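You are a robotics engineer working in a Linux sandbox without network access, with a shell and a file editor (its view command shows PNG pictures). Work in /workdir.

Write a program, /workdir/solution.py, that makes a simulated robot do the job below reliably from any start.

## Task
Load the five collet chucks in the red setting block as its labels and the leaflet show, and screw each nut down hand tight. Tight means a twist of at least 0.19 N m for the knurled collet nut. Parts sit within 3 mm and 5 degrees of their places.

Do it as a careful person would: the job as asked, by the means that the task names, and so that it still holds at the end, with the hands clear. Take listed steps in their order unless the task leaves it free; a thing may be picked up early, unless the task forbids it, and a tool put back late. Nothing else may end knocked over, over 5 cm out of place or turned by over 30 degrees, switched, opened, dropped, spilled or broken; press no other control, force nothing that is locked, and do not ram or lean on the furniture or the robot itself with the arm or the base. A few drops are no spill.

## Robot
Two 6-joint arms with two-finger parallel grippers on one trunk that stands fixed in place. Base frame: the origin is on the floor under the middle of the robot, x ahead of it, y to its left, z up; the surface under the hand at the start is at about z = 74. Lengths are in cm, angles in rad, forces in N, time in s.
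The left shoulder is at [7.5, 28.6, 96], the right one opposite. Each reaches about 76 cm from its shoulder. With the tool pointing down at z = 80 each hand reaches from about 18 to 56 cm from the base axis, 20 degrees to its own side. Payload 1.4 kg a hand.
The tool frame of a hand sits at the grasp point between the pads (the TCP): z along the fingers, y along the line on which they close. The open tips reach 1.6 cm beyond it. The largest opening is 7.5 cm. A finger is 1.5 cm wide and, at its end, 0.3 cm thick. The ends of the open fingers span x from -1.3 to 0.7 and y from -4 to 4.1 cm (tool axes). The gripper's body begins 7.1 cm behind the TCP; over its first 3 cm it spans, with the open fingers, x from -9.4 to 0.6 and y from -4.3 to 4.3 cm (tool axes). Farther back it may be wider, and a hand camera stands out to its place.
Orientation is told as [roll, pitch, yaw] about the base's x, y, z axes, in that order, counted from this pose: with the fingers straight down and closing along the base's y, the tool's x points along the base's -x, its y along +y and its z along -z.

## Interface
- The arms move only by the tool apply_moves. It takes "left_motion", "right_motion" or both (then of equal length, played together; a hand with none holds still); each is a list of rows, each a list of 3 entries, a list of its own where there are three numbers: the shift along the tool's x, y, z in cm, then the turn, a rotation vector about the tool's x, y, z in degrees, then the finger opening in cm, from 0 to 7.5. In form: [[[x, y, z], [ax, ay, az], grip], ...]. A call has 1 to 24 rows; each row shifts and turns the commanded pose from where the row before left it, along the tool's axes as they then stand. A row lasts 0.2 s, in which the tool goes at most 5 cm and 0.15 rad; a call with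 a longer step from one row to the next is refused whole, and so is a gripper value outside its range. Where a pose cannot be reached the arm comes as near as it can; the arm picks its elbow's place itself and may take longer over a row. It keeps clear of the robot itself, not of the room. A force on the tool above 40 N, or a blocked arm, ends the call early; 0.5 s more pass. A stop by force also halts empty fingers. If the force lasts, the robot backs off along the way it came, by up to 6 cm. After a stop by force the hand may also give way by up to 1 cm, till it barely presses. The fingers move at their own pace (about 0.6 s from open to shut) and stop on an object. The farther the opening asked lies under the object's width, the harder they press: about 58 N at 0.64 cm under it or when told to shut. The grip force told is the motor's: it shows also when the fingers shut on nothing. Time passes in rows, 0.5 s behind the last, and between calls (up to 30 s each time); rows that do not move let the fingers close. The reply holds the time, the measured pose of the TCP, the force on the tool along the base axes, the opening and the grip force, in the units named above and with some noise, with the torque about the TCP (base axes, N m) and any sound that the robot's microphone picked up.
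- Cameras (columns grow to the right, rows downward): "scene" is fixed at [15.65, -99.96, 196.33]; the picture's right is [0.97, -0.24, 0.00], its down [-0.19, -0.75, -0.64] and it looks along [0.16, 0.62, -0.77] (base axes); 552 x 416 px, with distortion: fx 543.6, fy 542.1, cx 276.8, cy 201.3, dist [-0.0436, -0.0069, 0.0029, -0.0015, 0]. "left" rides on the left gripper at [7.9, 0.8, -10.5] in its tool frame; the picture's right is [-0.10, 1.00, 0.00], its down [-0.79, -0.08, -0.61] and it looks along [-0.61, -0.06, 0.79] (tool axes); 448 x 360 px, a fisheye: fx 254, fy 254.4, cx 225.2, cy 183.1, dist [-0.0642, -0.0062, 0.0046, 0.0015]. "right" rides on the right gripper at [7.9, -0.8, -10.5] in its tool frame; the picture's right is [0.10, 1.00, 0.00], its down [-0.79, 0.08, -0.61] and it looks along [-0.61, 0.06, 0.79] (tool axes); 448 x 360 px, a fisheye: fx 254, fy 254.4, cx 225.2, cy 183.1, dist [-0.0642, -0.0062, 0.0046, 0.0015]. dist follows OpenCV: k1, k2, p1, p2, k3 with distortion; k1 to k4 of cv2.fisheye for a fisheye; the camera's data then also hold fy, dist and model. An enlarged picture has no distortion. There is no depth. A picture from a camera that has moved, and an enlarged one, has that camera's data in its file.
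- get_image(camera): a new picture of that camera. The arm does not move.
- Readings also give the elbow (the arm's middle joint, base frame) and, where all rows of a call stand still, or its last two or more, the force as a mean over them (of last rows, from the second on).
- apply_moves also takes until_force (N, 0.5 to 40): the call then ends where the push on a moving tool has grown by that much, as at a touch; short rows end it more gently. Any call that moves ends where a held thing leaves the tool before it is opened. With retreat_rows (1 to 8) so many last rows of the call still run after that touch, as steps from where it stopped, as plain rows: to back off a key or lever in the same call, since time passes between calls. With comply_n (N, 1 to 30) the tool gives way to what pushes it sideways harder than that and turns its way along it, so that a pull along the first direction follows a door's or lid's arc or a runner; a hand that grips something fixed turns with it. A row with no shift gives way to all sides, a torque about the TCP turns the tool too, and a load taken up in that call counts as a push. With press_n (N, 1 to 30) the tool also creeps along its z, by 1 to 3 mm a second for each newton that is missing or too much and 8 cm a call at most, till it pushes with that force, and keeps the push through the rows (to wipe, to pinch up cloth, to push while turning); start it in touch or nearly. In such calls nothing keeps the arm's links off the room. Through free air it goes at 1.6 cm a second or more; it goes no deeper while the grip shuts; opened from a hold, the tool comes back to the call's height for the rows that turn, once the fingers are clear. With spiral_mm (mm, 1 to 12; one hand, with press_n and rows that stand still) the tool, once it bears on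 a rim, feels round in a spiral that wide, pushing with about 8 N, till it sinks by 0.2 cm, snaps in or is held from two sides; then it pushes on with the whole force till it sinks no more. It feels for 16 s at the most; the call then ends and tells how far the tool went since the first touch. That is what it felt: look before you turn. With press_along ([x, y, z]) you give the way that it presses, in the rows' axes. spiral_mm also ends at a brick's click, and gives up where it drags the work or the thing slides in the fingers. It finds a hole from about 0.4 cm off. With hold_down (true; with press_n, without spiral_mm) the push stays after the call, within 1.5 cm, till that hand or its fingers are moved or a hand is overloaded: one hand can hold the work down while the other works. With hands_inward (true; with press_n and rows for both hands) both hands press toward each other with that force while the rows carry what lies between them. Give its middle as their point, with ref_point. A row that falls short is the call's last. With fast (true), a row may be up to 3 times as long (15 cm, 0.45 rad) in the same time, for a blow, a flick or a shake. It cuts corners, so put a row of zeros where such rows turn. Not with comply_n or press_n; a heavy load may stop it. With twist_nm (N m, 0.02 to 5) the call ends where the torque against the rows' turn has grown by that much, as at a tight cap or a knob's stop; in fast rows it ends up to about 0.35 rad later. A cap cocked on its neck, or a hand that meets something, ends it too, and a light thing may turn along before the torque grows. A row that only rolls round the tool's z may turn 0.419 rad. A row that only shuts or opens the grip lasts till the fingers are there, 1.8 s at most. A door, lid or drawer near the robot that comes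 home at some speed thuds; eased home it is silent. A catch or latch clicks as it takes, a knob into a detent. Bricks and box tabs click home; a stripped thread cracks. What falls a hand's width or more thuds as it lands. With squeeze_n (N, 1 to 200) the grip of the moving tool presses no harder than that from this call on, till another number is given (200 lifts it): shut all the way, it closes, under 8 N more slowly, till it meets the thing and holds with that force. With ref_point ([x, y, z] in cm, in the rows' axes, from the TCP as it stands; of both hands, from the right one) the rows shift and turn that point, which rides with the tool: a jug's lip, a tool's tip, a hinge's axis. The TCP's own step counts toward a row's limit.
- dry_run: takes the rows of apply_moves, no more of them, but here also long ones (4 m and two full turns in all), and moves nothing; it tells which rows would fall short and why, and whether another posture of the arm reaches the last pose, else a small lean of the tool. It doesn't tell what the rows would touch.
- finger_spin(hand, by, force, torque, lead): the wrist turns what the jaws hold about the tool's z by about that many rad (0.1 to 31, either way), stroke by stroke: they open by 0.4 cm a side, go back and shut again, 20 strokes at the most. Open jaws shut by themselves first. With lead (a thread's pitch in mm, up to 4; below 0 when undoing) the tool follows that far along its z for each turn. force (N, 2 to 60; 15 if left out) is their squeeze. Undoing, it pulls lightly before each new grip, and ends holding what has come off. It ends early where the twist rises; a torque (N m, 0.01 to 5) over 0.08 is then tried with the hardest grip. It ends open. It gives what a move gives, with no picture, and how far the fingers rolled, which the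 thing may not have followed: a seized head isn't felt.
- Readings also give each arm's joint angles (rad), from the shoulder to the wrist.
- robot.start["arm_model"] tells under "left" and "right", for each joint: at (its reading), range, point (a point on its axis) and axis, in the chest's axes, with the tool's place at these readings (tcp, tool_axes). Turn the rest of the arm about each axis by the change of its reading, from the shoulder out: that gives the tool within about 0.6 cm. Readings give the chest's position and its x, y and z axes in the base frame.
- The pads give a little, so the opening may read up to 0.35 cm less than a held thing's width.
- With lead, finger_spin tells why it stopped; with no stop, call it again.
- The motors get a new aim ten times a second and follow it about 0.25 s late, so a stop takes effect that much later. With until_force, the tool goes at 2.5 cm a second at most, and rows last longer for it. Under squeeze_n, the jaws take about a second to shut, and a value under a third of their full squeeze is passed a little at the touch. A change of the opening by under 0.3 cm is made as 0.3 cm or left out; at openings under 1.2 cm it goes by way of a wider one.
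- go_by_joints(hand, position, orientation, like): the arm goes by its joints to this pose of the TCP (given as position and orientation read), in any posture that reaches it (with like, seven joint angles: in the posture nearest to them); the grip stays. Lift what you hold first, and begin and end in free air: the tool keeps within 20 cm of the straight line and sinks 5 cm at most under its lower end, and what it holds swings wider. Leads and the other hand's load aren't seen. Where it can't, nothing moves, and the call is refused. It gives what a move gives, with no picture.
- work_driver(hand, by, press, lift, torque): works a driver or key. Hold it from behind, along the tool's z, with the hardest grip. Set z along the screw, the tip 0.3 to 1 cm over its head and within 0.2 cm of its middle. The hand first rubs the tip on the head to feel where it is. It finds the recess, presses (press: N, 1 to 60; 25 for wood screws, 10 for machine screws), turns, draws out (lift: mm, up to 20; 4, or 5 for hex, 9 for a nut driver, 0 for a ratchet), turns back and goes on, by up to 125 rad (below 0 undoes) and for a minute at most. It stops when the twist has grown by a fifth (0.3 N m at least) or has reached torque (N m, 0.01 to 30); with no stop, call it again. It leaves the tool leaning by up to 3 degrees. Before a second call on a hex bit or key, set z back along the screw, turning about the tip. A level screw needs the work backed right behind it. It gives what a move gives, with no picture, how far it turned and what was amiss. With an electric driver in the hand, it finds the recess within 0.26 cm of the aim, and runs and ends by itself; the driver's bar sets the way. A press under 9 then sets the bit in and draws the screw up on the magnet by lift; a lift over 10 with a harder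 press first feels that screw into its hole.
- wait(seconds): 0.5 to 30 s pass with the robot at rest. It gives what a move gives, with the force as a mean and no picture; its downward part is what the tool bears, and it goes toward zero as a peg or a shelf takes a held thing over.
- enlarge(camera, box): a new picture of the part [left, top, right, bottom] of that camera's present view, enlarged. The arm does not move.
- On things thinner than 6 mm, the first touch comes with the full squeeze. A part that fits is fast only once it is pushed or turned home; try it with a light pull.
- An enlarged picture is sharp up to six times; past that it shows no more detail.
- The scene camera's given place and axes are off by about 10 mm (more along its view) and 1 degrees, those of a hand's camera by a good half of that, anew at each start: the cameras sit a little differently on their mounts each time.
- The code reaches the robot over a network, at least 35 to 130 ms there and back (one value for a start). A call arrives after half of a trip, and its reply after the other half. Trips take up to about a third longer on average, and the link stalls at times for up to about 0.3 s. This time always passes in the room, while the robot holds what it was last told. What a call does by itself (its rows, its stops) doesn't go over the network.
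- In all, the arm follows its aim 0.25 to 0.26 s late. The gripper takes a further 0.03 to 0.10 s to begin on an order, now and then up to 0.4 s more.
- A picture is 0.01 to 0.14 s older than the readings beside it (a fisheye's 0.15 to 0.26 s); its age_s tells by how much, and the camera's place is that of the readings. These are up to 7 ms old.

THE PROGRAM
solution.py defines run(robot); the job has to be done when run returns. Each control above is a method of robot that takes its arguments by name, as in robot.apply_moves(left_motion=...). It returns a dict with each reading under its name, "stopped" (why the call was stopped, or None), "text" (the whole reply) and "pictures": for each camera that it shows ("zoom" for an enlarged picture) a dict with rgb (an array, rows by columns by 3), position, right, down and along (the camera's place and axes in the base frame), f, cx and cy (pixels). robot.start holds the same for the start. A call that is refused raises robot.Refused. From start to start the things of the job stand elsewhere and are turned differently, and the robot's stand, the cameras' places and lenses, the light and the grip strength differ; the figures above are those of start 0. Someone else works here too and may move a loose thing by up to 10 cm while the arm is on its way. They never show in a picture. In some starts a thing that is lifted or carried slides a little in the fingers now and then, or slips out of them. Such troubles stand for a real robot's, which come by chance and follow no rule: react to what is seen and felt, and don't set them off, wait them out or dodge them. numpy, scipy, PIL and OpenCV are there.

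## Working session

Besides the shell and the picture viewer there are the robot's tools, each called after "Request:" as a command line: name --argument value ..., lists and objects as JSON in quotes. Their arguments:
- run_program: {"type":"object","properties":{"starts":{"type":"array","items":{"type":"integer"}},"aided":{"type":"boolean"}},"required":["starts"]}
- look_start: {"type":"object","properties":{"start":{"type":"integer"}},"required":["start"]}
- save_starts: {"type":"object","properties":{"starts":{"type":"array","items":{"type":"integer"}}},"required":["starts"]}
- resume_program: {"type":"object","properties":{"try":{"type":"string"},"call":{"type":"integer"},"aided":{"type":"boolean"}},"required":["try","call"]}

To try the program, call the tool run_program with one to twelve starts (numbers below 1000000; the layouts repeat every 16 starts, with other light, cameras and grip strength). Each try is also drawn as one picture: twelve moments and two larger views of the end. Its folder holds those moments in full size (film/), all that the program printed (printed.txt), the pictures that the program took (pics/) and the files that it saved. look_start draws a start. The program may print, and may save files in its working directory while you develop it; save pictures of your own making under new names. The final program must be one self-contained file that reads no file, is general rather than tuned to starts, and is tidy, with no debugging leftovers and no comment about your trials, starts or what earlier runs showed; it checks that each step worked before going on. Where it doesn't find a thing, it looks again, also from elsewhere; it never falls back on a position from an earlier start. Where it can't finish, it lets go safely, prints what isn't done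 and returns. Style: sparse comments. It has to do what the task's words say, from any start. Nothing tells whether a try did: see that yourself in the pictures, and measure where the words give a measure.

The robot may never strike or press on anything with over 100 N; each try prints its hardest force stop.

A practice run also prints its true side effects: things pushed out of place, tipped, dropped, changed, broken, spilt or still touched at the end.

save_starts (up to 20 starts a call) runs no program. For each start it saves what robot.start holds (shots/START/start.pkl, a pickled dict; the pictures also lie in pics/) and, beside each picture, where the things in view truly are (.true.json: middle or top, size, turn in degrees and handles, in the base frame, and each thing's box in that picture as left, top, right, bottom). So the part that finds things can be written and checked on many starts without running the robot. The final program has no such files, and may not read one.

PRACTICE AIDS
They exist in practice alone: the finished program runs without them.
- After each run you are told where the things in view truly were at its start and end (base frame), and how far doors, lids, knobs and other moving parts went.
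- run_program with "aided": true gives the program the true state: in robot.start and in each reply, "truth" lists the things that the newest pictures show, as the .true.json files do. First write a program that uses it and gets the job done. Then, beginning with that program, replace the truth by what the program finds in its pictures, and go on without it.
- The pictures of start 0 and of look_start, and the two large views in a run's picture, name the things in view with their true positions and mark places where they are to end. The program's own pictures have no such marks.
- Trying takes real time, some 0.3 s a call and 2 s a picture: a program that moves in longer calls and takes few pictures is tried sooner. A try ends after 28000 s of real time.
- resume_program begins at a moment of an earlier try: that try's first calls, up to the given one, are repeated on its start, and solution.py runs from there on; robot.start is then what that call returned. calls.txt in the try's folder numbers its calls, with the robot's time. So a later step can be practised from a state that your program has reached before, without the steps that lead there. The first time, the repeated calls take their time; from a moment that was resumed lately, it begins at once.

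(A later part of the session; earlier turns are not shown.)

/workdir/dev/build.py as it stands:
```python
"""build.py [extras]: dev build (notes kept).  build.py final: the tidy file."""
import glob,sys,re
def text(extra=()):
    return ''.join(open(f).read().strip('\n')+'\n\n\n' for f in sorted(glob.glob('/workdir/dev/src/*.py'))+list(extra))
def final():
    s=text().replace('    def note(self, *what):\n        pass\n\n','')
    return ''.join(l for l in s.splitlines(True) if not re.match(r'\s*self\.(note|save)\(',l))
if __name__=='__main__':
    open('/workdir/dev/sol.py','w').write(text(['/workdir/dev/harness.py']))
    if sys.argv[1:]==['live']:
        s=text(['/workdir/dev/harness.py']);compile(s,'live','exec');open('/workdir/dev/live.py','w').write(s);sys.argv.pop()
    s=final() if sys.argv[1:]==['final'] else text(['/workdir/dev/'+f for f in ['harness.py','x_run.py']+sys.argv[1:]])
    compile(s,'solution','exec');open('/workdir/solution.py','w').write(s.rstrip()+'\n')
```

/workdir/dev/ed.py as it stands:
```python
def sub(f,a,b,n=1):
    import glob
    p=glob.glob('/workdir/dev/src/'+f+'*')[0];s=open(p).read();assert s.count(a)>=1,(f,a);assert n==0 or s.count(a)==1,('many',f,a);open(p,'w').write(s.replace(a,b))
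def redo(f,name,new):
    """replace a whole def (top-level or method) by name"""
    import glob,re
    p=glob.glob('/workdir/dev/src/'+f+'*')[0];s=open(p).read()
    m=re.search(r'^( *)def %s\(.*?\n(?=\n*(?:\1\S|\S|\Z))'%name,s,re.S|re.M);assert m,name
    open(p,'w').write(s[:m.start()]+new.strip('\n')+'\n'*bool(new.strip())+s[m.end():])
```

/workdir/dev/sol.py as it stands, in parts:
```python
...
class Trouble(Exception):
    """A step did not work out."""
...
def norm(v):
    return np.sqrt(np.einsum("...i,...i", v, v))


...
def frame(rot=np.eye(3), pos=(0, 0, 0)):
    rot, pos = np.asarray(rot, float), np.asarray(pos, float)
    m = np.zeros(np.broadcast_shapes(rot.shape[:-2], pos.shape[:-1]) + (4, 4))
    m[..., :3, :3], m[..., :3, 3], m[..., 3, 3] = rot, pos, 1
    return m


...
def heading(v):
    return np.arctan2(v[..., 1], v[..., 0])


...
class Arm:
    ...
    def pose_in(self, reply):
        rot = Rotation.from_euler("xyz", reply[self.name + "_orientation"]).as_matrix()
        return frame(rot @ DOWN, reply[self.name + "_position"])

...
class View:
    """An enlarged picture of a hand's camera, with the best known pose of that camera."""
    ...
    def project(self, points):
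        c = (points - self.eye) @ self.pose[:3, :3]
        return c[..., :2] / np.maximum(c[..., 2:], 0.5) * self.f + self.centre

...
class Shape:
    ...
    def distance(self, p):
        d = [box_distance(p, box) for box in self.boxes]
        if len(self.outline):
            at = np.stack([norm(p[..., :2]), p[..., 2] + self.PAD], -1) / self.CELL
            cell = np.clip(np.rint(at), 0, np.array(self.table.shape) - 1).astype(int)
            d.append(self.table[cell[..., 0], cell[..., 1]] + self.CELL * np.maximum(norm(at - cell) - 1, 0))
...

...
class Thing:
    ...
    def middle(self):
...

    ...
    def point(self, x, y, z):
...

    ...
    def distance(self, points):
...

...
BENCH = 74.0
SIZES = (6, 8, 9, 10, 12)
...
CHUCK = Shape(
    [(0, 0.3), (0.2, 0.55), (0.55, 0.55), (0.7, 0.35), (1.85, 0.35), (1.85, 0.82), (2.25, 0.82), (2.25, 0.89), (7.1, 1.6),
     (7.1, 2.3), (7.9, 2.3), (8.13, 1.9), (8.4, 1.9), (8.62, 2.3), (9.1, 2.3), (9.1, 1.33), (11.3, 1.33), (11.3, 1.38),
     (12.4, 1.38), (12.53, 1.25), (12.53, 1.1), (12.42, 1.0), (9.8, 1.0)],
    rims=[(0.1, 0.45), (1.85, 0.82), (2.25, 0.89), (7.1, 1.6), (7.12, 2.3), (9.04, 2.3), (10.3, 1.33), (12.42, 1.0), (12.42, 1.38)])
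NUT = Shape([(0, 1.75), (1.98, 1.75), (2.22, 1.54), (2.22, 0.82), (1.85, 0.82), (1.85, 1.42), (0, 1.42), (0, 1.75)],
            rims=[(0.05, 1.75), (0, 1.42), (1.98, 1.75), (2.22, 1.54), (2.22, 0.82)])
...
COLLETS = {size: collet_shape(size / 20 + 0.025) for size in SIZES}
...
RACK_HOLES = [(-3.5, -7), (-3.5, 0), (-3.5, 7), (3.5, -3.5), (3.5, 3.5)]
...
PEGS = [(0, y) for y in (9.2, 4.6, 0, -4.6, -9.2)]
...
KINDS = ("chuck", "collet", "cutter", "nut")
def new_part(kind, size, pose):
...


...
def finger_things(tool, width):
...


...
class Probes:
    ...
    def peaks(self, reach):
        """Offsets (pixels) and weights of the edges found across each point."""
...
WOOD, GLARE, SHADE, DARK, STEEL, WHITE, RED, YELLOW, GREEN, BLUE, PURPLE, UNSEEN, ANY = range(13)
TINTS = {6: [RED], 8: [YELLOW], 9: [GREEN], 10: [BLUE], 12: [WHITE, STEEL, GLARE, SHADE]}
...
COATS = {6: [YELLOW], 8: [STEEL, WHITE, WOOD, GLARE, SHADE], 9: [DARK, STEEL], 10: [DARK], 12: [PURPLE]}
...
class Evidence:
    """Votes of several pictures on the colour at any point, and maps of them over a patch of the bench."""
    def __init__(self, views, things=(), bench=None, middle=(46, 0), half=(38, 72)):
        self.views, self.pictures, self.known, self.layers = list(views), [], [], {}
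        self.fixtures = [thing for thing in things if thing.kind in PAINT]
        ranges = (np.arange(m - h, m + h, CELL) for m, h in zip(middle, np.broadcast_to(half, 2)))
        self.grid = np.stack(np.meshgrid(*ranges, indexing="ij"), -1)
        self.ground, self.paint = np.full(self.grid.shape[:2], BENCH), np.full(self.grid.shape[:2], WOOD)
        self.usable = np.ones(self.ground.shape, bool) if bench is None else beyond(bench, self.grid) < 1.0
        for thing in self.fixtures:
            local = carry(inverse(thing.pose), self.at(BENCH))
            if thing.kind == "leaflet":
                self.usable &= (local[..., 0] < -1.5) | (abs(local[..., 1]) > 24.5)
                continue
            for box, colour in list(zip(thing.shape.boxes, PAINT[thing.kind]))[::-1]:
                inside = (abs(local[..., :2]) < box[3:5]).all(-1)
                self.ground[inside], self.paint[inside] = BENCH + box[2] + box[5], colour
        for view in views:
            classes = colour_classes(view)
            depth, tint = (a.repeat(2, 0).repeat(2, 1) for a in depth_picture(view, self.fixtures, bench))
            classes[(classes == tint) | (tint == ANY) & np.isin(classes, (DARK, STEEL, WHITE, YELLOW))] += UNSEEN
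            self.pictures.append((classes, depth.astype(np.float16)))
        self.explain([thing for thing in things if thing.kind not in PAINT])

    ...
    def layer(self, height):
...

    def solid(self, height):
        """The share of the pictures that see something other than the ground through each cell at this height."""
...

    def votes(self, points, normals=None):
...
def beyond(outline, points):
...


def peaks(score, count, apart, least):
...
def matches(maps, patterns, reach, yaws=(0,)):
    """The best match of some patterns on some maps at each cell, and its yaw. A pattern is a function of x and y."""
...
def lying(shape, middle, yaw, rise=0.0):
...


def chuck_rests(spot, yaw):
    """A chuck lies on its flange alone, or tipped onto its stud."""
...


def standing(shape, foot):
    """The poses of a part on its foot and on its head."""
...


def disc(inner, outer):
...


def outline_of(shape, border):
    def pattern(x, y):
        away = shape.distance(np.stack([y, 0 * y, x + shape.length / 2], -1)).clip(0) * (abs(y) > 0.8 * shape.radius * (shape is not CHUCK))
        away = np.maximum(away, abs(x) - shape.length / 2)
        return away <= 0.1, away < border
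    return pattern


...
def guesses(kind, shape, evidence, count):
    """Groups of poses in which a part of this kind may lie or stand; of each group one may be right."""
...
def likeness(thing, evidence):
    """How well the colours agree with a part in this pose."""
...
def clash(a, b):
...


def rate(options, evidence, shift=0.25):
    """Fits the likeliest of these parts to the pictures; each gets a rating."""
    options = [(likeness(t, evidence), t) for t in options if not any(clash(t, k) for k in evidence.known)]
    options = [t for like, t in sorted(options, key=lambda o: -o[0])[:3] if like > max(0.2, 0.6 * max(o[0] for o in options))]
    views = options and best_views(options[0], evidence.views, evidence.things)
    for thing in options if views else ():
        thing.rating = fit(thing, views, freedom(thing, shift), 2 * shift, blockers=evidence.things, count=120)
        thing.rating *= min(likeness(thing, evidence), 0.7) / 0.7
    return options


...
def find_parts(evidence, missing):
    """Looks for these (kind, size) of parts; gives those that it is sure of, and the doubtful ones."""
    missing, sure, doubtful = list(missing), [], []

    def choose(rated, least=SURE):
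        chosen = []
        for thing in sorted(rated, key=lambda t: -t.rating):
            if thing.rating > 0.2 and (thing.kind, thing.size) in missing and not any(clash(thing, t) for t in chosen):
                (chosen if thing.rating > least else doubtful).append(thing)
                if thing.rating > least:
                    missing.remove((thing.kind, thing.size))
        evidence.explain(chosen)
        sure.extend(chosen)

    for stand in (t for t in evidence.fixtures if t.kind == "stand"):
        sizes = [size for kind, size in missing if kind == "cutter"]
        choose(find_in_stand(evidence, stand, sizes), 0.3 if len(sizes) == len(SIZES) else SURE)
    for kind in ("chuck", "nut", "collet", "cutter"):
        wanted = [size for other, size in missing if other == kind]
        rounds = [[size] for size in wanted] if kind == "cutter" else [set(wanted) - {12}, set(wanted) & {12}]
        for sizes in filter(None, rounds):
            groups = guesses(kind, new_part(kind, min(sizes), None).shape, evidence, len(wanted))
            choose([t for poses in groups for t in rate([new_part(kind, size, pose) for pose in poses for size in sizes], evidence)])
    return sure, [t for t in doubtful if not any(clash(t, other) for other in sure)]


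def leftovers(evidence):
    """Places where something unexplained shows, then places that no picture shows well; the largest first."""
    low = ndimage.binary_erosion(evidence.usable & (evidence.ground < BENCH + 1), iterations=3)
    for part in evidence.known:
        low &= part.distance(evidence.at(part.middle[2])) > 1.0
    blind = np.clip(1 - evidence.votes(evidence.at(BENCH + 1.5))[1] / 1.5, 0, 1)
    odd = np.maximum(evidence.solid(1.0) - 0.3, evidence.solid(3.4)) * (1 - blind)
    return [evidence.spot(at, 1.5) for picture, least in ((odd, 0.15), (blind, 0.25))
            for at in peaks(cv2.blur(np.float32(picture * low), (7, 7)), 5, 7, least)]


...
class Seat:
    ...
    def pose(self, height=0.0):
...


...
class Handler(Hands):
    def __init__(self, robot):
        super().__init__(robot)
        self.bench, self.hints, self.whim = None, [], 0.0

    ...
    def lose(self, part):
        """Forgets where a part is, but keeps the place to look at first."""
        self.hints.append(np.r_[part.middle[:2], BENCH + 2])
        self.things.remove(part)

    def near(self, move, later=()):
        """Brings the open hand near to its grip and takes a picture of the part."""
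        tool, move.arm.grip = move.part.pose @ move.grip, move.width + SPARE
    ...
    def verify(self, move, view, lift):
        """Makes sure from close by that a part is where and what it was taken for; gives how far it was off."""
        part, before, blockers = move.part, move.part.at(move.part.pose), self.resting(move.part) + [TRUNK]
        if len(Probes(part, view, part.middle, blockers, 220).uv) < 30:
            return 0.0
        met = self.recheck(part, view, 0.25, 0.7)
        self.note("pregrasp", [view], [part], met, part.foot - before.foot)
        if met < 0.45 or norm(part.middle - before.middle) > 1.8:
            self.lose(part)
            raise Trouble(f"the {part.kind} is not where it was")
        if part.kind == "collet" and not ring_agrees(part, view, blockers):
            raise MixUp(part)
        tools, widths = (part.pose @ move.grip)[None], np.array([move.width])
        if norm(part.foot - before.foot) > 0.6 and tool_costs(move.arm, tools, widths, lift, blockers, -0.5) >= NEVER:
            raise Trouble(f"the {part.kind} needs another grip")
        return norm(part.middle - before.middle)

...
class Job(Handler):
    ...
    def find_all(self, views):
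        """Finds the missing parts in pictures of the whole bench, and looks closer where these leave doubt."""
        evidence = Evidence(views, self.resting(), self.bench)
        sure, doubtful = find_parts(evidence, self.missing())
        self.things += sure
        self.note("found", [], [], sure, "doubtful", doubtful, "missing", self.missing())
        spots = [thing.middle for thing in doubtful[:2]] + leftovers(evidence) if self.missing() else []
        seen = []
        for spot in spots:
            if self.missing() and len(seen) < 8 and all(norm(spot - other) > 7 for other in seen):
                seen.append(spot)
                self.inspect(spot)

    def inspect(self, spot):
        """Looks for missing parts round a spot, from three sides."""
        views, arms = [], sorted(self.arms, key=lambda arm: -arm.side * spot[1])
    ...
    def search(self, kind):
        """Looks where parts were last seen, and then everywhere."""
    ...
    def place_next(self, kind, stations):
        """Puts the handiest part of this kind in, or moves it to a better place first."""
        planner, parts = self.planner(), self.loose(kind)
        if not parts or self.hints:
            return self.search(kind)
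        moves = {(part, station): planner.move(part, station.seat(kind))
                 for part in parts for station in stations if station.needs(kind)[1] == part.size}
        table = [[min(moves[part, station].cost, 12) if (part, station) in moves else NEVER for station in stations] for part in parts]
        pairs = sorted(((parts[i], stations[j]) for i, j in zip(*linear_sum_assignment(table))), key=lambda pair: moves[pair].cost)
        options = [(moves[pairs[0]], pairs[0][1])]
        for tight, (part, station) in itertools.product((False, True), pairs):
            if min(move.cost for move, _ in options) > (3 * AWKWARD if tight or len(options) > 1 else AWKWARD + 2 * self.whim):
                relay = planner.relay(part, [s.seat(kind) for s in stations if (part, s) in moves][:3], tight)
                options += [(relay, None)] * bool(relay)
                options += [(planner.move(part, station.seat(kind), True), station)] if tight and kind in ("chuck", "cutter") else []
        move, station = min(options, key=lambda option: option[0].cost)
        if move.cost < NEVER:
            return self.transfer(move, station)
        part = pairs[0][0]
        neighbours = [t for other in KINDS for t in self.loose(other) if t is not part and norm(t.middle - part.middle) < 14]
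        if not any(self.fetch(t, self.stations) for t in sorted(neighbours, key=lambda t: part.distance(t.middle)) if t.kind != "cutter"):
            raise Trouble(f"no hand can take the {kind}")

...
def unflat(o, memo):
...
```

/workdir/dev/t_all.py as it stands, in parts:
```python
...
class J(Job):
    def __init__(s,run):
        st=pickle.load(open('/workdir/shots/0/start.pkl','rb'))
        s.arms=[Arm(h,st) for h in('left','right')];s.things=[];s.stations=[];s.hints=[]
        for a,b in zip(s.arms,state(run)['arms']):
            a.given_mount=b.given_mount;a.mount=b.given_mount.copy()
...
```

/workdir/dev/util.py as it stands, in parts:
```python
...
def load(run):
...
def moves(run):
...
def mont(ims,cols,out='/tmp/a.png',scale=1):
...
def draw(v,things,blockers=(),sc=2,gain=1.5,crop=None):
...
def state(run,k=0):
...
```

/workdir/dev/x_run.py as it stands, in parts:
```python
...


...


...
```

```bash
cd /workdir/dev; cat > q.py <<'E'
from util import *
run='023_start77';ims=[]
for n in (70,77,98,105):
    views,_,_=unflat(pickle.load(open(glob.glob(f'/workdir/runs/{run}/n{n:03d}_inspect.pkl')[0],'rb')),{})
    for v in (views+[None]*3)[:3]:
        if v is None: ims.append(ims[0]*0);continue
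        im=v.rgb.copy();u=v.project(np.array([59.5,-15.9,75]));cv2.circle(im,tuple(np.int32(u).tolist()),22,(255,0,255),1);ims.append(im);print(n,v.eye)
mont(ims,6,scale=.7)
E
python3 q.py; sed -n '/^def vantage/,$p' src/44_route.py
```

```text
70 [ 58.57 -17.2  100.05]
70 [ 48.31  -0.12 110.22]
70 [60.52 20.18 90.68]
77 [ 55.28 -34.01  98.62]
77 [ 53.38  -6.56 101.27]
77 [31.37  6.51 88.11]
98 [ 45.12 -22.34 101.01]
98 [34.45 -7.6  97.3 ]
98 [26.72 -1.97 84.4 ]
105 [ 55.28 -31.11 100.02]
105 [ 55.15 -16.11 106.15]
105 [ 27.34 -25.53  85.26]
def vantage(arm, spots, things, blockers, unlike=(), steep=0.6, far=20.0):
    """Sets of joint angles from which an arm's camera sees these spots well, and from another side than some given eyes."""
    target, count = np.mean(spots, axis=0), 2500
    ways = unit(RNG.normal(size=(count, 3)))
    ways[:, 2] = abs(ways[:, 2])
    seen = unit(np.c_[RNG.uniform(-0.3, 0.3, count), RNG.uniform(-0.55, -0.25, count), np.ones(count)])
    own, world = across(seen), across(-ways) @ turn(ways * RNG.uniform(-np.pi, np.pi, (count, 1)))
    rot = np.swapaxes(np.concatenate([world, -ways[:, None]], 1), 1, 2) @ np.concatenate([own, seen[:, None]], 1)
    q = arm.inverse(frame(rot, target + ways * RNG.uniform(far * 0.85, far + 22, (count, 1))) @ inverse(arm.mount))[0]
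    q = np.vstack([arm.true_joints(), q[arm.room(q) > 0.1]])
    tools = arm.forward(q)
    eyes = tools @ arm.mount
    sight = eyes[:, :3, 3] - target
    cost = ((norm(sight) - far) / 14) ** 2 + 2 * (np.arcsin(unit(sight)[:, 2]) - steep) ** 2 + 0.2 * norm(q - q[0])
    for eye in unlike:
        cost += 2.5 * (unit(sight) @ unit(eye - target)) ** 4
    x, y, z = carry(inverse(eyes[0]), [target])[0]
    cost[0] += -0.5 if abs(x) < 0.55 * z and -0.65 * z < y < -0.15 * z else NEVER
    order = np.argsort(cost)
    order = order[clearance(*arm_balls(arm, q[order], hand_balls(arm.width)), things, 2.1) > 2.0]
    rated = []
    for i in order[:40]:
        if len(rated) < 3 or cost[i] < sorted(rated)[2][0]:
            rated.append((cost[i] + 6 * hidden(np.asarray(spots), eyes[i, :3, 3], blockers + finger_things(tools[i], arm.width)).mean(), i))
    return [q[i] for total, i in sorted(rated)[:4] if total < NEVER / 2]
```

View /tmp/a.png

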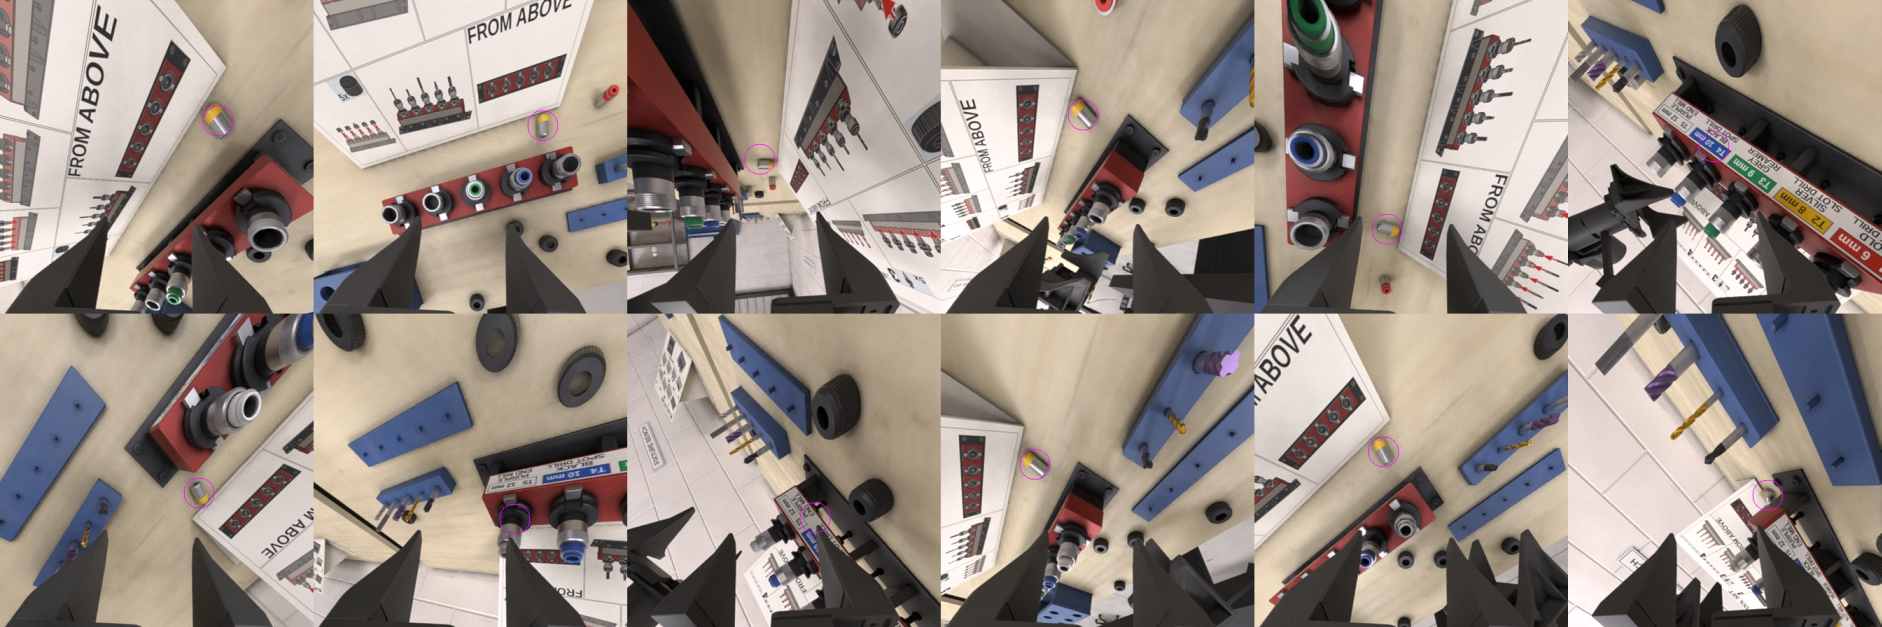

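```bash
cd /workdir/dev; cat > q.py <<'E'
from util import *
run='023_start77';ims=[]
pal=np.array([(200,170,100),(255,255,200),(120,100,60),(0,0,0),(130,130,160),(255,255,255),(255,0,0),(255,255,0),(0,200,0),(0,0,255),(200,0,200),(0,90,90)]+[(0,60,60)]*14,np.uint8)
bench=state(run)['bench']
for n,spot in ((70,(57.44,-6.9)),(77,(55.1,-9.9))):
    views,_,things=unflat(pickle.load(open(glob.glob(f'/workdir/runs/{run}/n{n:03d}_inspect.pkl')[0],'rb')),{})
    for v in views: v.burnt=(v.rgb.max(-1)>250)&(v.rgb.min(-1)>190)
    e=Evidence(views,things,bench,spot,18)
    print([(t.kind,t.foot,np.degrees(heading(t.pose[:3,0]))) for t in things if t.kind=='leaflet'])
    ims+=[pal[c] for c,_ in e.pictures]+[cv2.resize(np.uint8(255*np.dstack([e.solid(1.0),e.layer(1.0)[...,YELLOW],.3*e.usable]).clip(0,1))[::-1,::-1],(448,448),interpolation=0)]
    for poses in guesses('collet',COLLETS[8],e,1):
        P=[new_part('collet',8,p) for p in poses];print(P[0].middle,[round(float(likeness(t,e)),2) for t in P],[round(t.rating,2) for t in rate(P,e)])
mont(ims,4,scale=.9)
E
python3 q.py
```

```text
[('leaflet', array([62.03,  1.48, 74.  ]), np.float64(-1.145915590204306))]
[54.14  9.6  76.63] [-0.84] []
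[ 41.84 -16.8   75.83] [-0.12] []
[53.84  5.4  76.63] [-1.36] []
[ 49.04 -23.4   75.83] [-0.18] []
[ 39.71 -20.08  76.63] [-0.83] []
[ 39.71 -24.68  76.63] [-0.84] []
[ 39.72 -29.28  76.63] [0.0] []
[ 39.73 -33.88  76.63] [0.0] []
[ 39.73 -38.48  76.63] [0.0] []
[ 48.14 -24.9   74.97] [-0.14, -0.1, 0.0] []
[54.74  6.6  74.97] [0.0, 0.0, 0.0] []
[('leaflet', array([62.03,  1.48, 74.  ]), np.float64(-1.145915590204306))]
[ 53.6  -21.    75.83] [0.0] []
[43.4  -7.2  75.83] [0.0] []
[ 43.1  -20.1   75.83] [-0.21] []
[ 58.4  -17.4   75.83] [0.0] []
[ 39.68 -20.07  76.63] [-0.01] []
[ 39.69 -24.67  76.63] [-0.04] []
[ 39.69 -29.27  76.63] [0.0] []
[ 39.7  -33.87  76.63] [0.0] []
[ 39.71 -38.47  76.63] [0.0] []
[ 59.   -16.2   74.97] [0.0, 0.0, 0.0] []
[ 47.   -24.6   74.97] [-0.12, -0.05, 0.0] []
```

View /tmp/a.png

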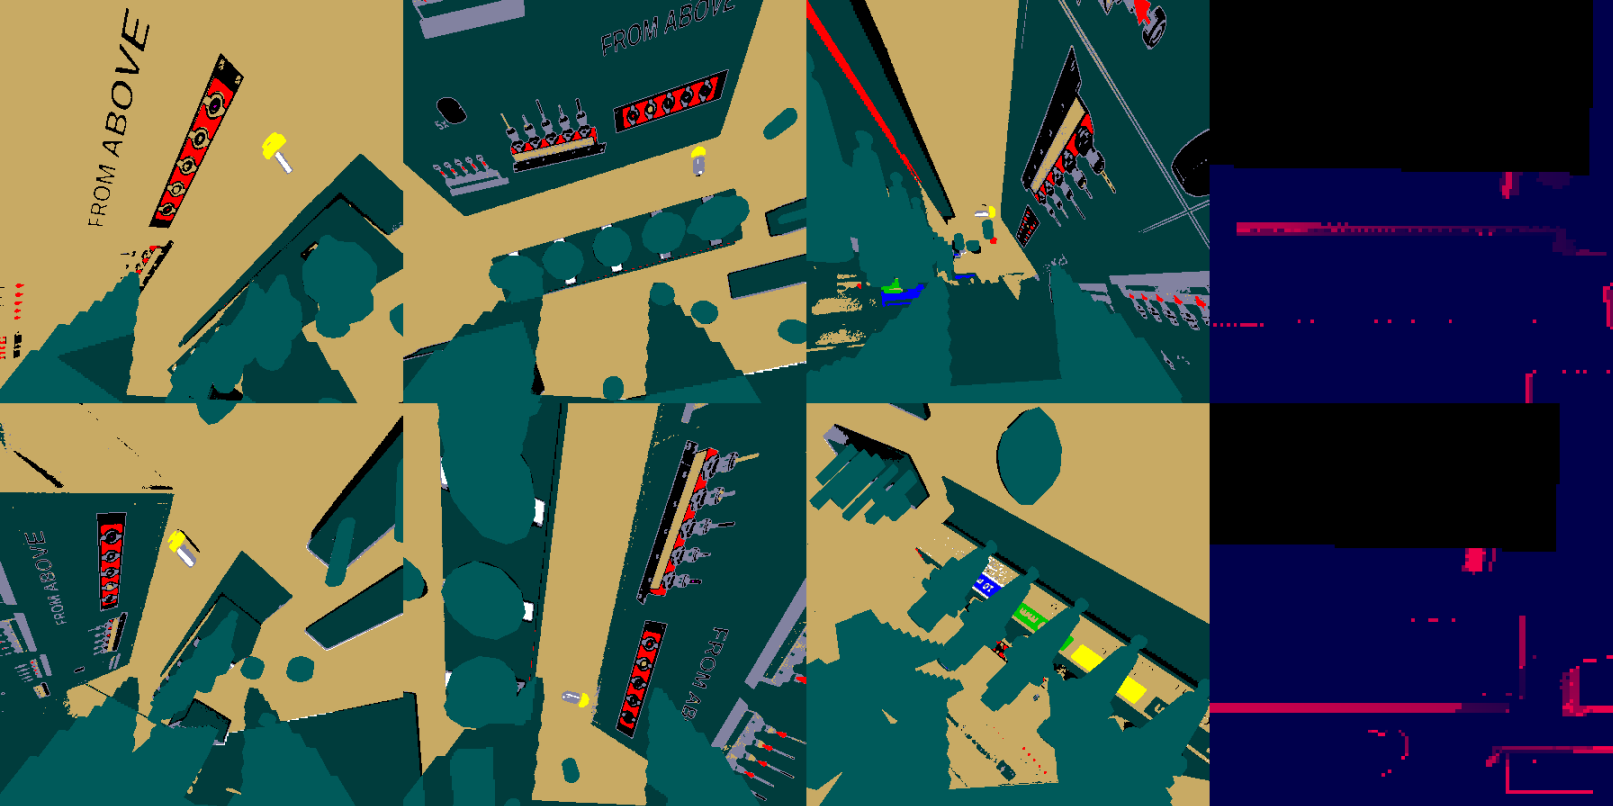

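```bash
cd /workdir/dev; cp sol.py /tmp/sol_old.py; cat > q.py <<'E'
from ed import *
sub('40','''        self.usable = np.ones(self.ground.shape, bool) if bench is None else beyond(bench, self.grid) < 1.0
''','''        self.usable = np.ones(self.ground.shape, bool) if bench is None else beyond(bench, self.grid) < 1.0
        self.inland = 1.0 if bench is None else np.clip(-beyond(bench, self.grid) / 3, 0, 1)
''')
sub('40','(local[..., 0] < -1.5)','(local[..., 0] < -0.3)')
redo('40','outline_of','''
def outline_of(shape, border, head=99.0):
    """The pattern of a lying part, or of so much of its head end."""
    def pattern(x, y):
        away = shape.distance(np.stack([y, 0 * y, x + shape.length / 2], -1)).clip(0) * (abs(y) > 0.8 * shape.radius * (shape is not CHUCK))
        away = np.maximum(away, abs(x) - shape.length / 2)
        return (away <= 0.1) & (x > shape.length / 2 - head), (away > 0.1) & (away < border)
    return pattern
''')
redo('40','guesses','''
def guesses(kind, sizes, evidence, count):
    """Groups of poses in which a part of this kind may lie or stand; of each group one may be right."""
    fixtures, spot = {thing.kind: thing for thing in evidence.fixtures}, evidence.spot
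    shape, yaws = new_part(kind, min(sizes), None).shape, np.radians(np.arange(0, 360, 6))
    if kind == "chuck":
        score, yaw = matches([evidence.coloured(2.0, [DARK]), evidence.solid(2.0)], [chuck_dark, outline_of(CHUCK, 1.2)], 8, yaws)
        for at in peaks(score, count + 4, 2, 0.2):
            yield chuck_rests(spot(at), yaw[at])
        for x, y in RACK_HOLES if "rack" in fixtures else ():
            yield [frame(pos=np.r_[fixtures["rack"].point(x, y, 0)[:2], BENCH + 0.72])]
        return
    tints = [DARK] if kind == "nut" else [tint for size in sizes for tint in (TINTS if kind == "collet" else COATS)[size] if tint > SHADE]
    if kind == "nut":
        score = matches([evidence.layer(h)[..., DARK] for h in (1.0, 2.0)], [disc(1.6, 2.8)] * 2, 3)[0]
        for at in peaks(score * (evidence.ground < BENCH + 1), count + 3, 2.2, 0.25):
            yield standing(NUT, spot(at))
    if kind == "collet":
        score = matches([evidence.solid(3.4), evidence.solid(3.4) + evidence.coloured(3.4, tints)], [disc(0.8, 2)] * 2, 2)[0]
        for at in peaks(score, count + 4, 1.5, 0.15):
            yield standing(shape, spot(at))
        for x, y in PEGS if "strip" in fixtures else ():
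            yield [frame(pos=fixtures["strip"].point(x, y, 0.8))]
    height, head = round(shape.radius, 1), 1.3 if kind == "collet" else 2.5
    maps = [evidence.solid(height), evidence.coloured(height, tints)]
    score, yaw = matches(maps, [outline_of(shape, 1.0), outline_of(shape, 1.0, head)], shape.length / 2 + 2, yaws)
    for at in peaks(score * evidence.inland, count + 2, 1.5, 0.22):
        poses = [lying(shape, spot(at, shape.radius), yaw[at] + flip) for flip in (0, np.pi)]
        yield poses + standing(shape, spot(at))[1:] * (kind == "collet")
''')
redo('40','solid','''
    def coloured(self, height, tints):
        """The share of the pictures that see these colours, other than the ground's, through each cell at this height."""
        wanted = np.isin(np.arange(UNSEEN), tints) & (np.arange(UNSEEN) != self.paint[..., None])
        return (self.layer(height) * wanted).sum(-1) * (self.ground < BENCH + 1)

    def solid(self, height):
        return self.coloured(height, range(DARK, UNSEEN))
''')
sub('40','guesses(kind, new_part(kind, min(sizes), None).shape, evidence, len(wanted))','guesses(kind, sizes, evidence, len(wanted))')
redo('40','leftovers','''
def leftovers(evidence, searched):
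    """Places not yet searched where something unexplained shows, then those that no picture shows well; the largest first."""
    low = ndimage.binary_erosion(evidence.usable & (evidence.ground < BENCH + 1), iterations=3)
    for part in evidence.known:
        low &= part.distance(evidence.at(part.middle[2])) > 1.0
    for spot in searched:
        low &= norm(evidence.grid - spot[:2]) > 4
    blind = np.clip(1 - evidence.votes(evidence.at(BENCH + 1.5))[1] / 1.5, 0, 1)
    odd = np.maximum.reduce([evidence.solid(0.4) - 0.2, evidence.solid(1.0) - 0.2, evidence.solid(3.4) - 0.2]) * (1 - blind)
    return [evidence.spot(at, 1.5) for picture, least in ((odd, 0.05), (blind, 0.25))
            for at in peaks(cv2.blur(np.float32(picture * low * evidence.inland ** 3), (7, 7)), 4, 7, least)]
''')
sub('80','leftovers(evidence) if','leftovers(evidence, self.searched) if')
sub('80','''                self.inspect(spot)

    def inspect''','''                self.inspect(spot)
        self.searched += seen

    def inspect''')
sub('70','self.bench, self.hints, self.whim = None, [], 0.0','self.bench, self.hints, self.searched, self.whim = None, [], [], 0.0')
sub('70','''        self.things.remove(part)

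    def near''','''        self.things.remove(part)
        self.searched = []

    def near''')
sub('80','''            raise Trouble(f"no hand can take the {kind}")''','''            self.lose(part)
            raise Trouble(f"no hand can take the {kind}")''')
E
python3 q.py; python3 build.py; sed -i 's/s.hints=\[\]$/s.hints=[];s.searched=[]/' t_all.py; cat > t_insp.py <<'E'
import sys
from util import *
import importlib.util
spec=importlib.util.spec_from_file_location('old','/tmp/sol_old.py');old=importlib.util.module_from_spec(spec);sys.modules['old']=old;spec.loader.exec_module(old)
import re
full=Counter([(k,s*(k in('collet','cutter'))) for k in KINDS for s in SIZES])
k,n=int(sys.argv[1]),int(sys.argv[2]);i=0
for run in sys.argv[3:]:
    run=os.path.basename(run)
    for l in open(f'/workdir/runs/{run}/log.txt'):
        m=re.search(r'n(\d+)_inspect \[([^\]]*)\] (\(.*?\)) (\(.*?\))',l)
        if not m: continue
        spot=np.array(m[2].split(),float)
        i+=1
        if i%n!=k: continue
        views,found,things=unflat(pickle.load(open(f'/workdir/runs/{run}/n{m[1]}_inspect.pkl','rb')),{})
        for v in views: v.burnt=(v.rgb.max(-1)>250)&(v.rgb.min(-1)>190)
        things=[t for t in things if all(norm(t.middle-f.middle)>1e-6 for f in found)]
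        missing=list((full-Counter((t.kind,t.size) for t in things)).elements())
        s,d=find_parts(Evidence(views,things,state(run)['bench'],spot[:2],18),missing)
        new=' '.join(f'{t.kind}{t.size}@{t.middle.round(1)}:{t.rating:.2f}' for t in s)
        if s or m[3]!='()': print(run,m[1],spot,'OLD',m[3],m[4],'NEW',new,flush=True)
E
(timeout 570 python3 t_insp.py 0 2 023_start77 023_start81 023_start{68,72,76,78,80,82,83,87,90} > /tmp/o1 2>&1 & timeout 570 python3 t_insp.py 1 2 023_start77 023_start81 023_start{68,72,76,78,80,82,83,87,90} > /tmp/o2 2>&1; wait); sort /tmp/o1 /tmp/o2 | cut -c1-250
```

```text
023_start68 083 [ 33.95 -15.4   76.  ] OLD (collet6@[ 32.1 -21.6  75.8]) (0.63) NEW collet6@[ 32.1 -21.6  75.8]:0.62
023_start72 005 [29.3 11.1 75.5] OLD (nut@[43.5 24.4 75.1]) (0.82) NEW nut0@[43.5 24.4 75.1]:0.82
023_start76 060 [44.18 -0.13 76.  ] OLD (collet8@[38.9 -1.9 75.9]) (0.64) NEW collet8@[38.9 -1.9 75.9]:0.64
023_start76 171 [33.58 -9.72 76.  ] OLD (nut@[ 39.1 -13.2  75.1]) (0.61) NEW nut0@[ 39.1 -13.2  75.1]:0.60
023_start77 060 [ 55.51 -26.8   76.  ] OLD (collet12@[ 53.3 -34.8  75.9]) (0.69) NEW collet12@[ 53.3 -34.8  75.9]:0.69
023_start77 070 [57.44 -6.91 76.  ] OLD () () NEW collet8@[ 59.5 -15.9  74.9]:0.57
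023_start77 076 [ 50.  -18.6  76.3] OLD () () NEW collet8@[ 59.6 -16.   75. ]:0.84
023_start77 077 [55.1 -9.9 75.5] OLD () () NEW collet8@[ 59.6 -15.9  74.8]:0.80
023_start77 097 [55.1 -9.6 75.5] OLD () () NEW collet8@[ 59.4 -15.9  74.9]:0.64
023_start77 098 [ 51.2 -18.6  76.3] OLD () () NEW collet8@[ 59.5 -15.8  75. ]:0.75
023_start77 104 [ 50.  -18.6  76.3] OLD () () NEW collet8@[ 59.6 -15.9  75.1]:0.70
023_start77 105 [ 55.1 -11.7  75.5] OLD (collet8@[ 59.5 -15.9  75.1]) (0.67) NEW collet8@[ 59.5 -15.9  75.1]:0.68
023_start77 133 [ 32.14 -41.54  76.  ] OLD (cutter6@[ 32.9 -41.6  74.3]) (0.78) NEW cutter6@[ 32.9 -41.6  74.3]:0.78
023_start77 135 [41.3 64.5 75.5] OLD (cutter10@[50.6 65.  74.3]) (0.48) NEW 
023_start78 219 [49.96  1.67 76.  ] OLD (nut@[43.3  8.4 74.9]) (0.91) NEW nut0@[43.3  8.4 74.9]:0.91
023_start80 166 [ 32.18 -15.93  76.  ] OLD (nut@[ 31.7 -10.5  75.1]) (0.68) NEW nut0@[ 31.7 -10.5  75.1]:0.68
023_start81 062 [34.9  21.79 76.  ] OLD (chuck@[39.8 23.7 76.3]) (0.77) NEW chuck0@[39.8 23.7 76.3]:0.77
023_start81 129 [ 23.9 -54.9  75.5] OLD (cutter9@[ 22.9 -37.3  74.4]) (0.69) NEW 
023_start81 162 [ 23.9 -54.9  75.5] OLD (cutter9@[ 22.9 -37.6  74.5]) (0.54) NEW 
023_start81 165 [ 22.96 -37.52  76.  ] OLD (cutter9@[ 23.2 -21.1  74.4]) (0.47) NEW 
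023_start81 172 [24.2  1.8 75.5] OLD (cutter9@[ 23.3 -15.5  74.5]) (0.50) NEW 
023_start81 175 [ 23.23 -15.74  76.  ] OLD () () NEW cutter9@[35.  -5.7 74.5]:0.47
023_start81 179 [23.9 14.1 75.5] OLD () () NEW cutter9@[34.3 28.7 74.5]:0.63
023_start81 181 [55.4  2.7 75.5] OLD (cutter9@[ 42.1 -13.3  74.5]) (0.46) NEW cutter9@[ 42.1 -13.8  74.5]:0.47
023_start82 002 [72.31 -7.16 76.  ] OLD (nut@[ 64.7 -13.3  75. ]) (0.56) NEW nut0@[ 64.7 -13.1  75.1]:0.56
023_start83 216 [29.83 -8.94 76.  ] OLD (nut@[37.3 -6.5 75.2]) (0.79) NEW nut0@[37.3 -6.5 75.2]:0.79
023_start87 001 [38.83 11.24 75.87] OLD (chuck@[37.8 10.  75.9]) (0.51) NEW chuck0@[37.9 10.2 75.9]:0.73
023_start90 001 [57.39  6.63 76.  ] OLD (collet9@[58.3  6.4 75.7]) (0.63) NEW collet9@[58.3  6.4 75.7]:0.64
023_start90 020 [43.84 10.61 76.  ] OLD (chuck@[43.9  9.2 76.2]) (0.71) NEW chuck0@[43.9  9.2 76.2]:0.71
```

```bash
cd /workdir/dev; grep -n "TROUBLE\|MOVE\|found\|LAY\|closed" /workdir/runs/023_start81/log.txt | sed -n '/LAY/,$p' | cut -c1-230 | head -30; cat > q.py <<'E'
from util import *
run='023_start81';ims=[]
full=Counter([(k,s*(k in('collet','cutter'))) for k in KINDS for s in SIZES])
for n,spot in ((175,(23.23,-15.74)),(179,(23.9,14.1)),(181,(55.4,2.7))):
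    views,found,things=unflat(pickle.load(open(glob.glob(f'/workdir/runs/{run}/n{n:03d}_inspect.pkl')[0],'rb')),{})
    for v in views: v.burnt=(v.rgb.max(-1)>250)&(v.rgb.min(-1)>190)
    things=[t for t in things if all(norm(t.middle-f.middle)>1e-6 for f in found)]
    missing=list((full-Counter((t.kind,t.size) for t in things)).elements())
    s,d=find_parts(Evidence(views,things,state(run)['bench'],spot[:2],18),missing);print(missing,[(t.middle,t.rating) for t in s+d])
    ims+=[draw(v,s,sc=1,gain=1.2) for v in views]
mont(ims,3,scale=1)
E
python3 q.py
```

```text
256:[651 t1007 r1742 c70] LAY cutter8@[ 47.9 -31.4  78. ] 0.96 [ 42.44 -42.47  75.1 ]
260:[664 t1023 r1769 c71] closed 0.68 0.80 [0.21 0.08 0.1  0.   0.   0.  ]
264:[673 t1038 r1803 c71] LAY cutter9@[ 48.7 -27.5  79.7] 0.94 [ 34.35 -17.71  75.15]
267:[683 t1053 r1825 c72] closed 0.80 0.90 [ 0.11 -0.02  0.08 -0.    0.    0.  ]
271:[741 t1140 r1954 c76] found (cutter8@[ 35.7 -13.8  74.3]) doubtful (cutter8@[ 48.3 -27.4  78. ]) missing ((cutter 9))
290:[766 t1187 r2013 c79] MOVE cutter12@[ 49.5 -23.6  78.6] right 0.27 to 12 [50.94 -3.25 85.  ] 5.60 30.00
293:[775 t1203 r2029 c79] closed 1.08 1.20 [ 0.06  0.05  0.14 -0.   -0.   -0.  ]
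316:[813 t1244 r2107 c80] MOVE cutter10@[ 51.1 -15.7  78.4] right 0.48 to 10 [50.99  3.15 85.  ] 5.53 40.00
319:[824 t1258 r2123 c81] closed 0.84 1.00 [-0.05  0.02  0.08 -0.   -0.    0.  ]
332:[843 t1283 r2170 c81] MOVE cutter6@[ 50.3 -19.7  79.1] left 0.76 to 6 [51.13 22.35 85.  ] 5.46 50.00
335:[853 t1299 r2188 c82] closed 0.48 0.60 [-0.03 -0.01 -0.03  0.    0.   -0.  ]
348:[870 t1320 r2227 c83] MOVE cutter9@[ 22.9 -37.3  74.4] right 0.98 to 9 [51.04  9.55 85.  ] 6.14 70.00
351:[882 t1338 r2246 c83] closed 0.00 0.90 [ 0.03  0.52 -0.19 -0.02  0.01  0.  ]
352:[885 t1342 r2250 c83] TROUBLE the cutter is not between the fingers
358:[941 t1428 r2361 c87] found () doubtful () missing ((cutter 9))
372:[959 t1460 r2402 c89] MOVE cutter9@[ 22.9 -37.6  74.5] right 0.96 to 9 [51.04  9.55 85.  ] 6.14 70.00
375:[972 t1477 r2418 c90] closed 0.00 0.90 [-0.13  0.57 -0.22 -0.01  0.01 -0.  ]
376:[975 t1482 r2422 c90] TROUBLE the cutter is not between the fingers
383:[981 t1492 r2433 c90] MOVE cutter9@[ 23.2 -21.1  74.4] right 1.78 to 9 [51.04  9.55 85.  ] 6.14 70.00
388:[998 t1515 r2461 c92] closed 0.00 0.90 [-0.12 -0.51 -0.2   0.02  0.01  0.  ]
389:[1001 t1519 r2465 c92] TROUBLE the cutter is not between the fingers
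395:[1059 t1611 r2582 c96] found () doubtful () missing ((cutter 9))
405:[1072 t1638 r2612 c98] MOVE cutter9@[ 23.3 -15.5  74.5] right 3.09 to 9 [51.04  9.55 85.  ] 6.14 70.00
409:[1085 t1656 r2632 c99] closed 0.00 0.90 [ 0.08  0.63 -0.24 -0.02  0.02  0.01]
410:[1088 t1660 r2635 c99] TROUBLE the cutter is not between the fingers
416:[1144 t1742 r2751 c103] found () doubtful () missing ((cutter 9))
442:[1182 t1823 r2852 c107] MOVE cutter8@[ 35.7 -13.8  74.3] right 5.83 to 8 [51.09 15.95 85.  ] 5.35 90.00
445:[1193 t1840 r2871 c108] closed 0.76 0.80 [ 0.05  0.03 -0.08  0.    0.01  0.  ]
453:[1205 t1862 r2913 c110] TROUBLE stopped in row 6 (right hand): the arm was blocked; the commanded pose is now the measured one
459:[1215 t1878 r2935 c112] MOVE cutter8@[31.1  1.7 74.4] right 5.28 to 8 [51.09 15.95 85.  ] 5.60 80.00
[('cutter', 9)] [(array([35.02, -5.7 , 74.45]), 0.46642767349363157)]
[('cutter', 9)] [(array([34.29, 28.72, 74.46]), 0.6308621567205261)]
[('cutter', 9)] [(array([ 42.13, -13.84,  74.46]), np.float32(0.47101328))]
```

View /tmp/a.png

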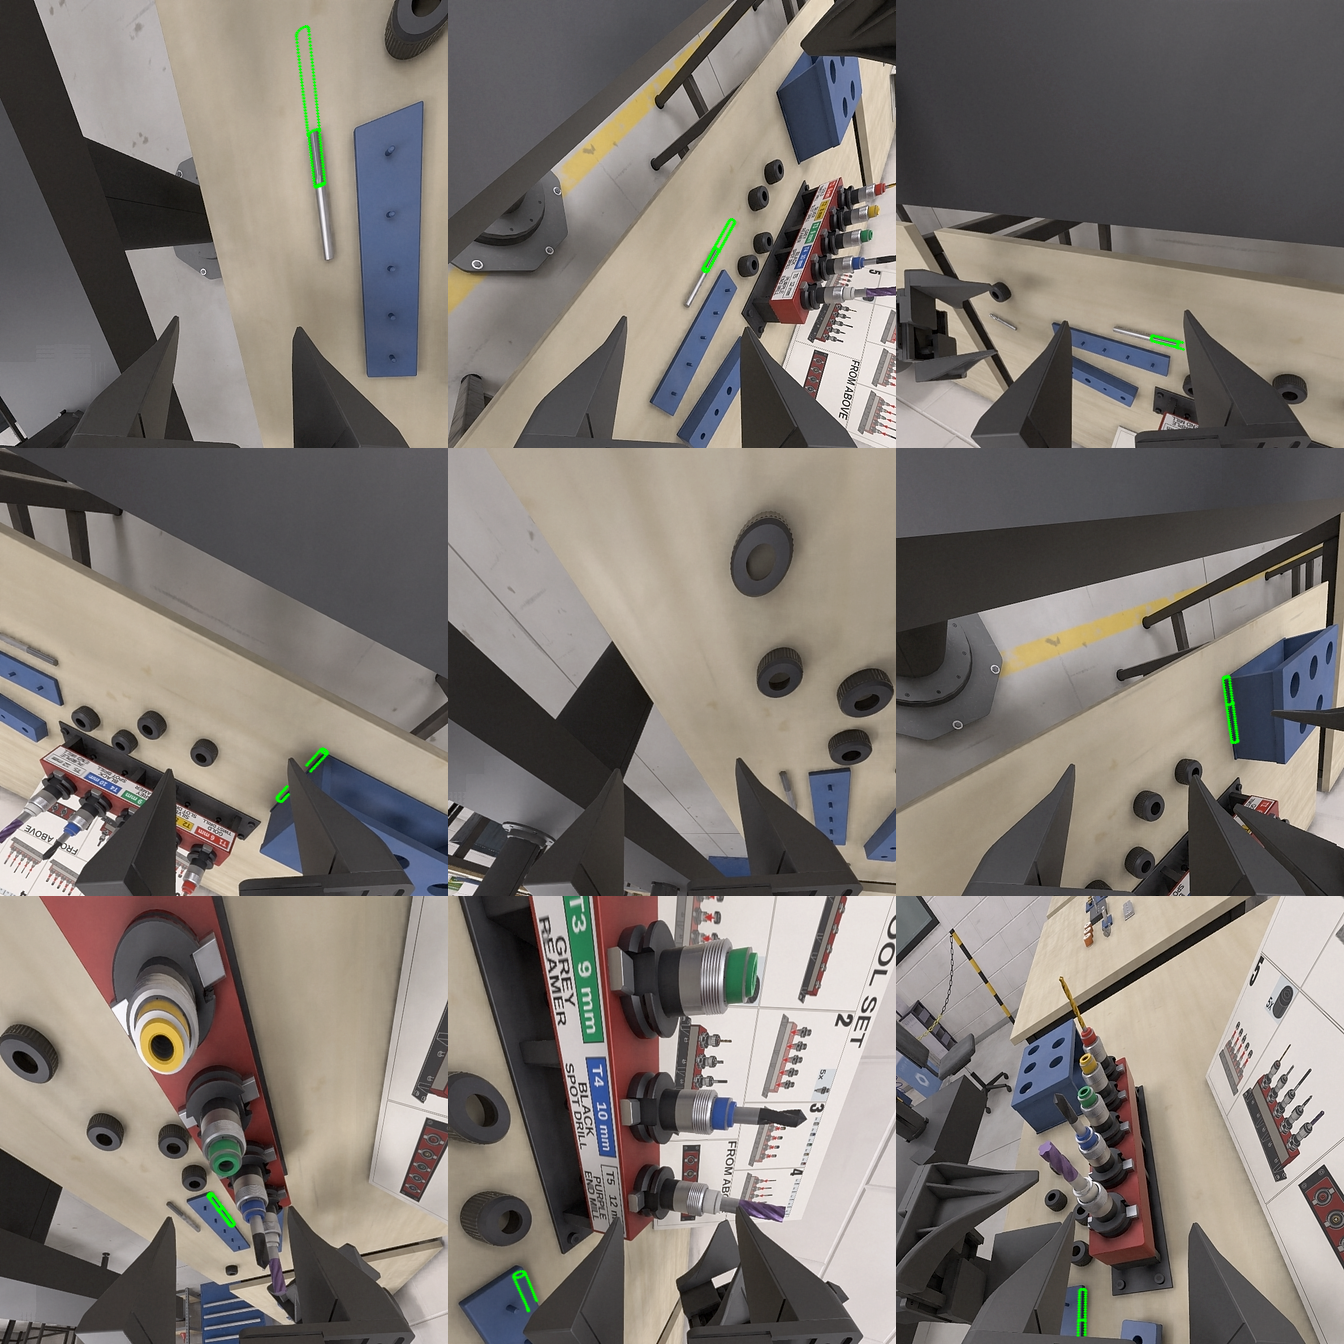

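```bash
cd /workdir/dev; cat > q.py <<'E'
from ed import *
sub('40','''    options = [(likeness(t, evidence), t) for t in options if not any(clash(t, k) for k in evidence.known)]''',
'''    options = [(likeness(t, evidence), t) for t in options if not any(clash(t, k) for k in (evidence.known if t.upright else evidence.things))]''')
E
python3 q.py; python3 build.py; cat > q.py <<'E'
from util import *
import sol
full=Counter([(k,s*(k in('collet','cutter'))) for k in KINDS for s in SIZES])
for run,lo,hi,k in (('023_start77',790,842,775),('023_start77',899,948,898),('023_start81',690,741,683),('023_start81',890,941,885)):
    s=state(run,hi+1);arms=s['arms']
    calls=[l for l in open(f'/workdir/runs/{run}/calls.txt')]
    M=moves(run);fs=sorted(glob.glob(f'/workdir/runs/{run}/pics/*_zoom.json'))
    V=[]
    for f in fs:
        n=int(os.path.basename(f).split('_')[0])
        if lo<=n<=hi+12:
            p=json.load(open(f))
            if abs(p['f']-230)>60 or p['position'][2]<95: continue
            p['rgb']=cv2.imread(f[:-4]+'png')[...,::-1]
            last=[m for m in M if m[0]<n+3]
            a=min(arms,key=lambda a:min(norm((a.pose_in(m[3])@a.given_mount)[:3,3]-p['position']) for m in last[-12:]));a.play=np.zeros(6);a.width=7.5;v=View(p,a);v.fingers=finger_things(v.tool,7.5);V.append(v)
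    things=[t for t in s['things'] if t.kind!='cutter' or t.upright]
    missing=list((full-Counter((t.kind,t.size) for t in things)).elements())
    print(run,len(V),missing)
    for m in missing:
        e=Evidence(V,things,s['bench']);a,b=find_parts(e,[m]);print('  ',m,[(t.middle.round(1),round(float(t.rating),2)) for t in a+b])
    print('  left',[x[:2].round() for x in leftovers(Evidence(V,things,s['bench']),[])])
E
timeout 500 python3 q.py
```

```text
023_start77 2 []
  left [array([ 40., -12.]), array([30., 10.]), array([45.,  0.]), array([28., -1.]), array([27., 46.]), array([27., 53.]), array([27., 60.]), array([33., 49.])]
023_start77 21 [('cutter', 6), ('cutter', 10), ('cutter', 12)]
   ('cutter', 6) [(array([ 33. , -41.5,  74.1]), 0.56)]
   ('cutter', 10) [(array([32.4, 19.1, 74.6]), 0.86)]
   ('cutter', 12) [(array([40.9,  6.5, 74.6]), 0.81)]
  left [array([40.,  4.]), array([26., 10.]), array([33., 13.]), array([72., 28.]), array([27., 13.]), array([42., 16.]), array([44., 23.]), array([44., 30.])]
023_start81 4 []
  left [array([ 45., -11.]), array([ 52., -11.]), array([45., -0.]), array([ 59., -10.]), array([32., 52.]), array([39., 55.]), array([45., 52.]), array([46., 38.])]
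023_start81 2 [('cutter', 8), ('cutter', 9)]
   ('cutter', 8) [(array([ 35.4, -10.5,  74.4]), 0.71), (array([ 50.8, -15.9,  78. ]), 0.26)]
   ('cutter', 9) [(array([ 35.1, -12.1,  74.4]), 0.74)]
  left [array([35., -9.]), array([ 36., -16.]), array([ 48., -13.]), array([ 41., -48.]), array([27., 22.]), array([27., 29.]), array([27., 37.]), array([27., 44.])]
```

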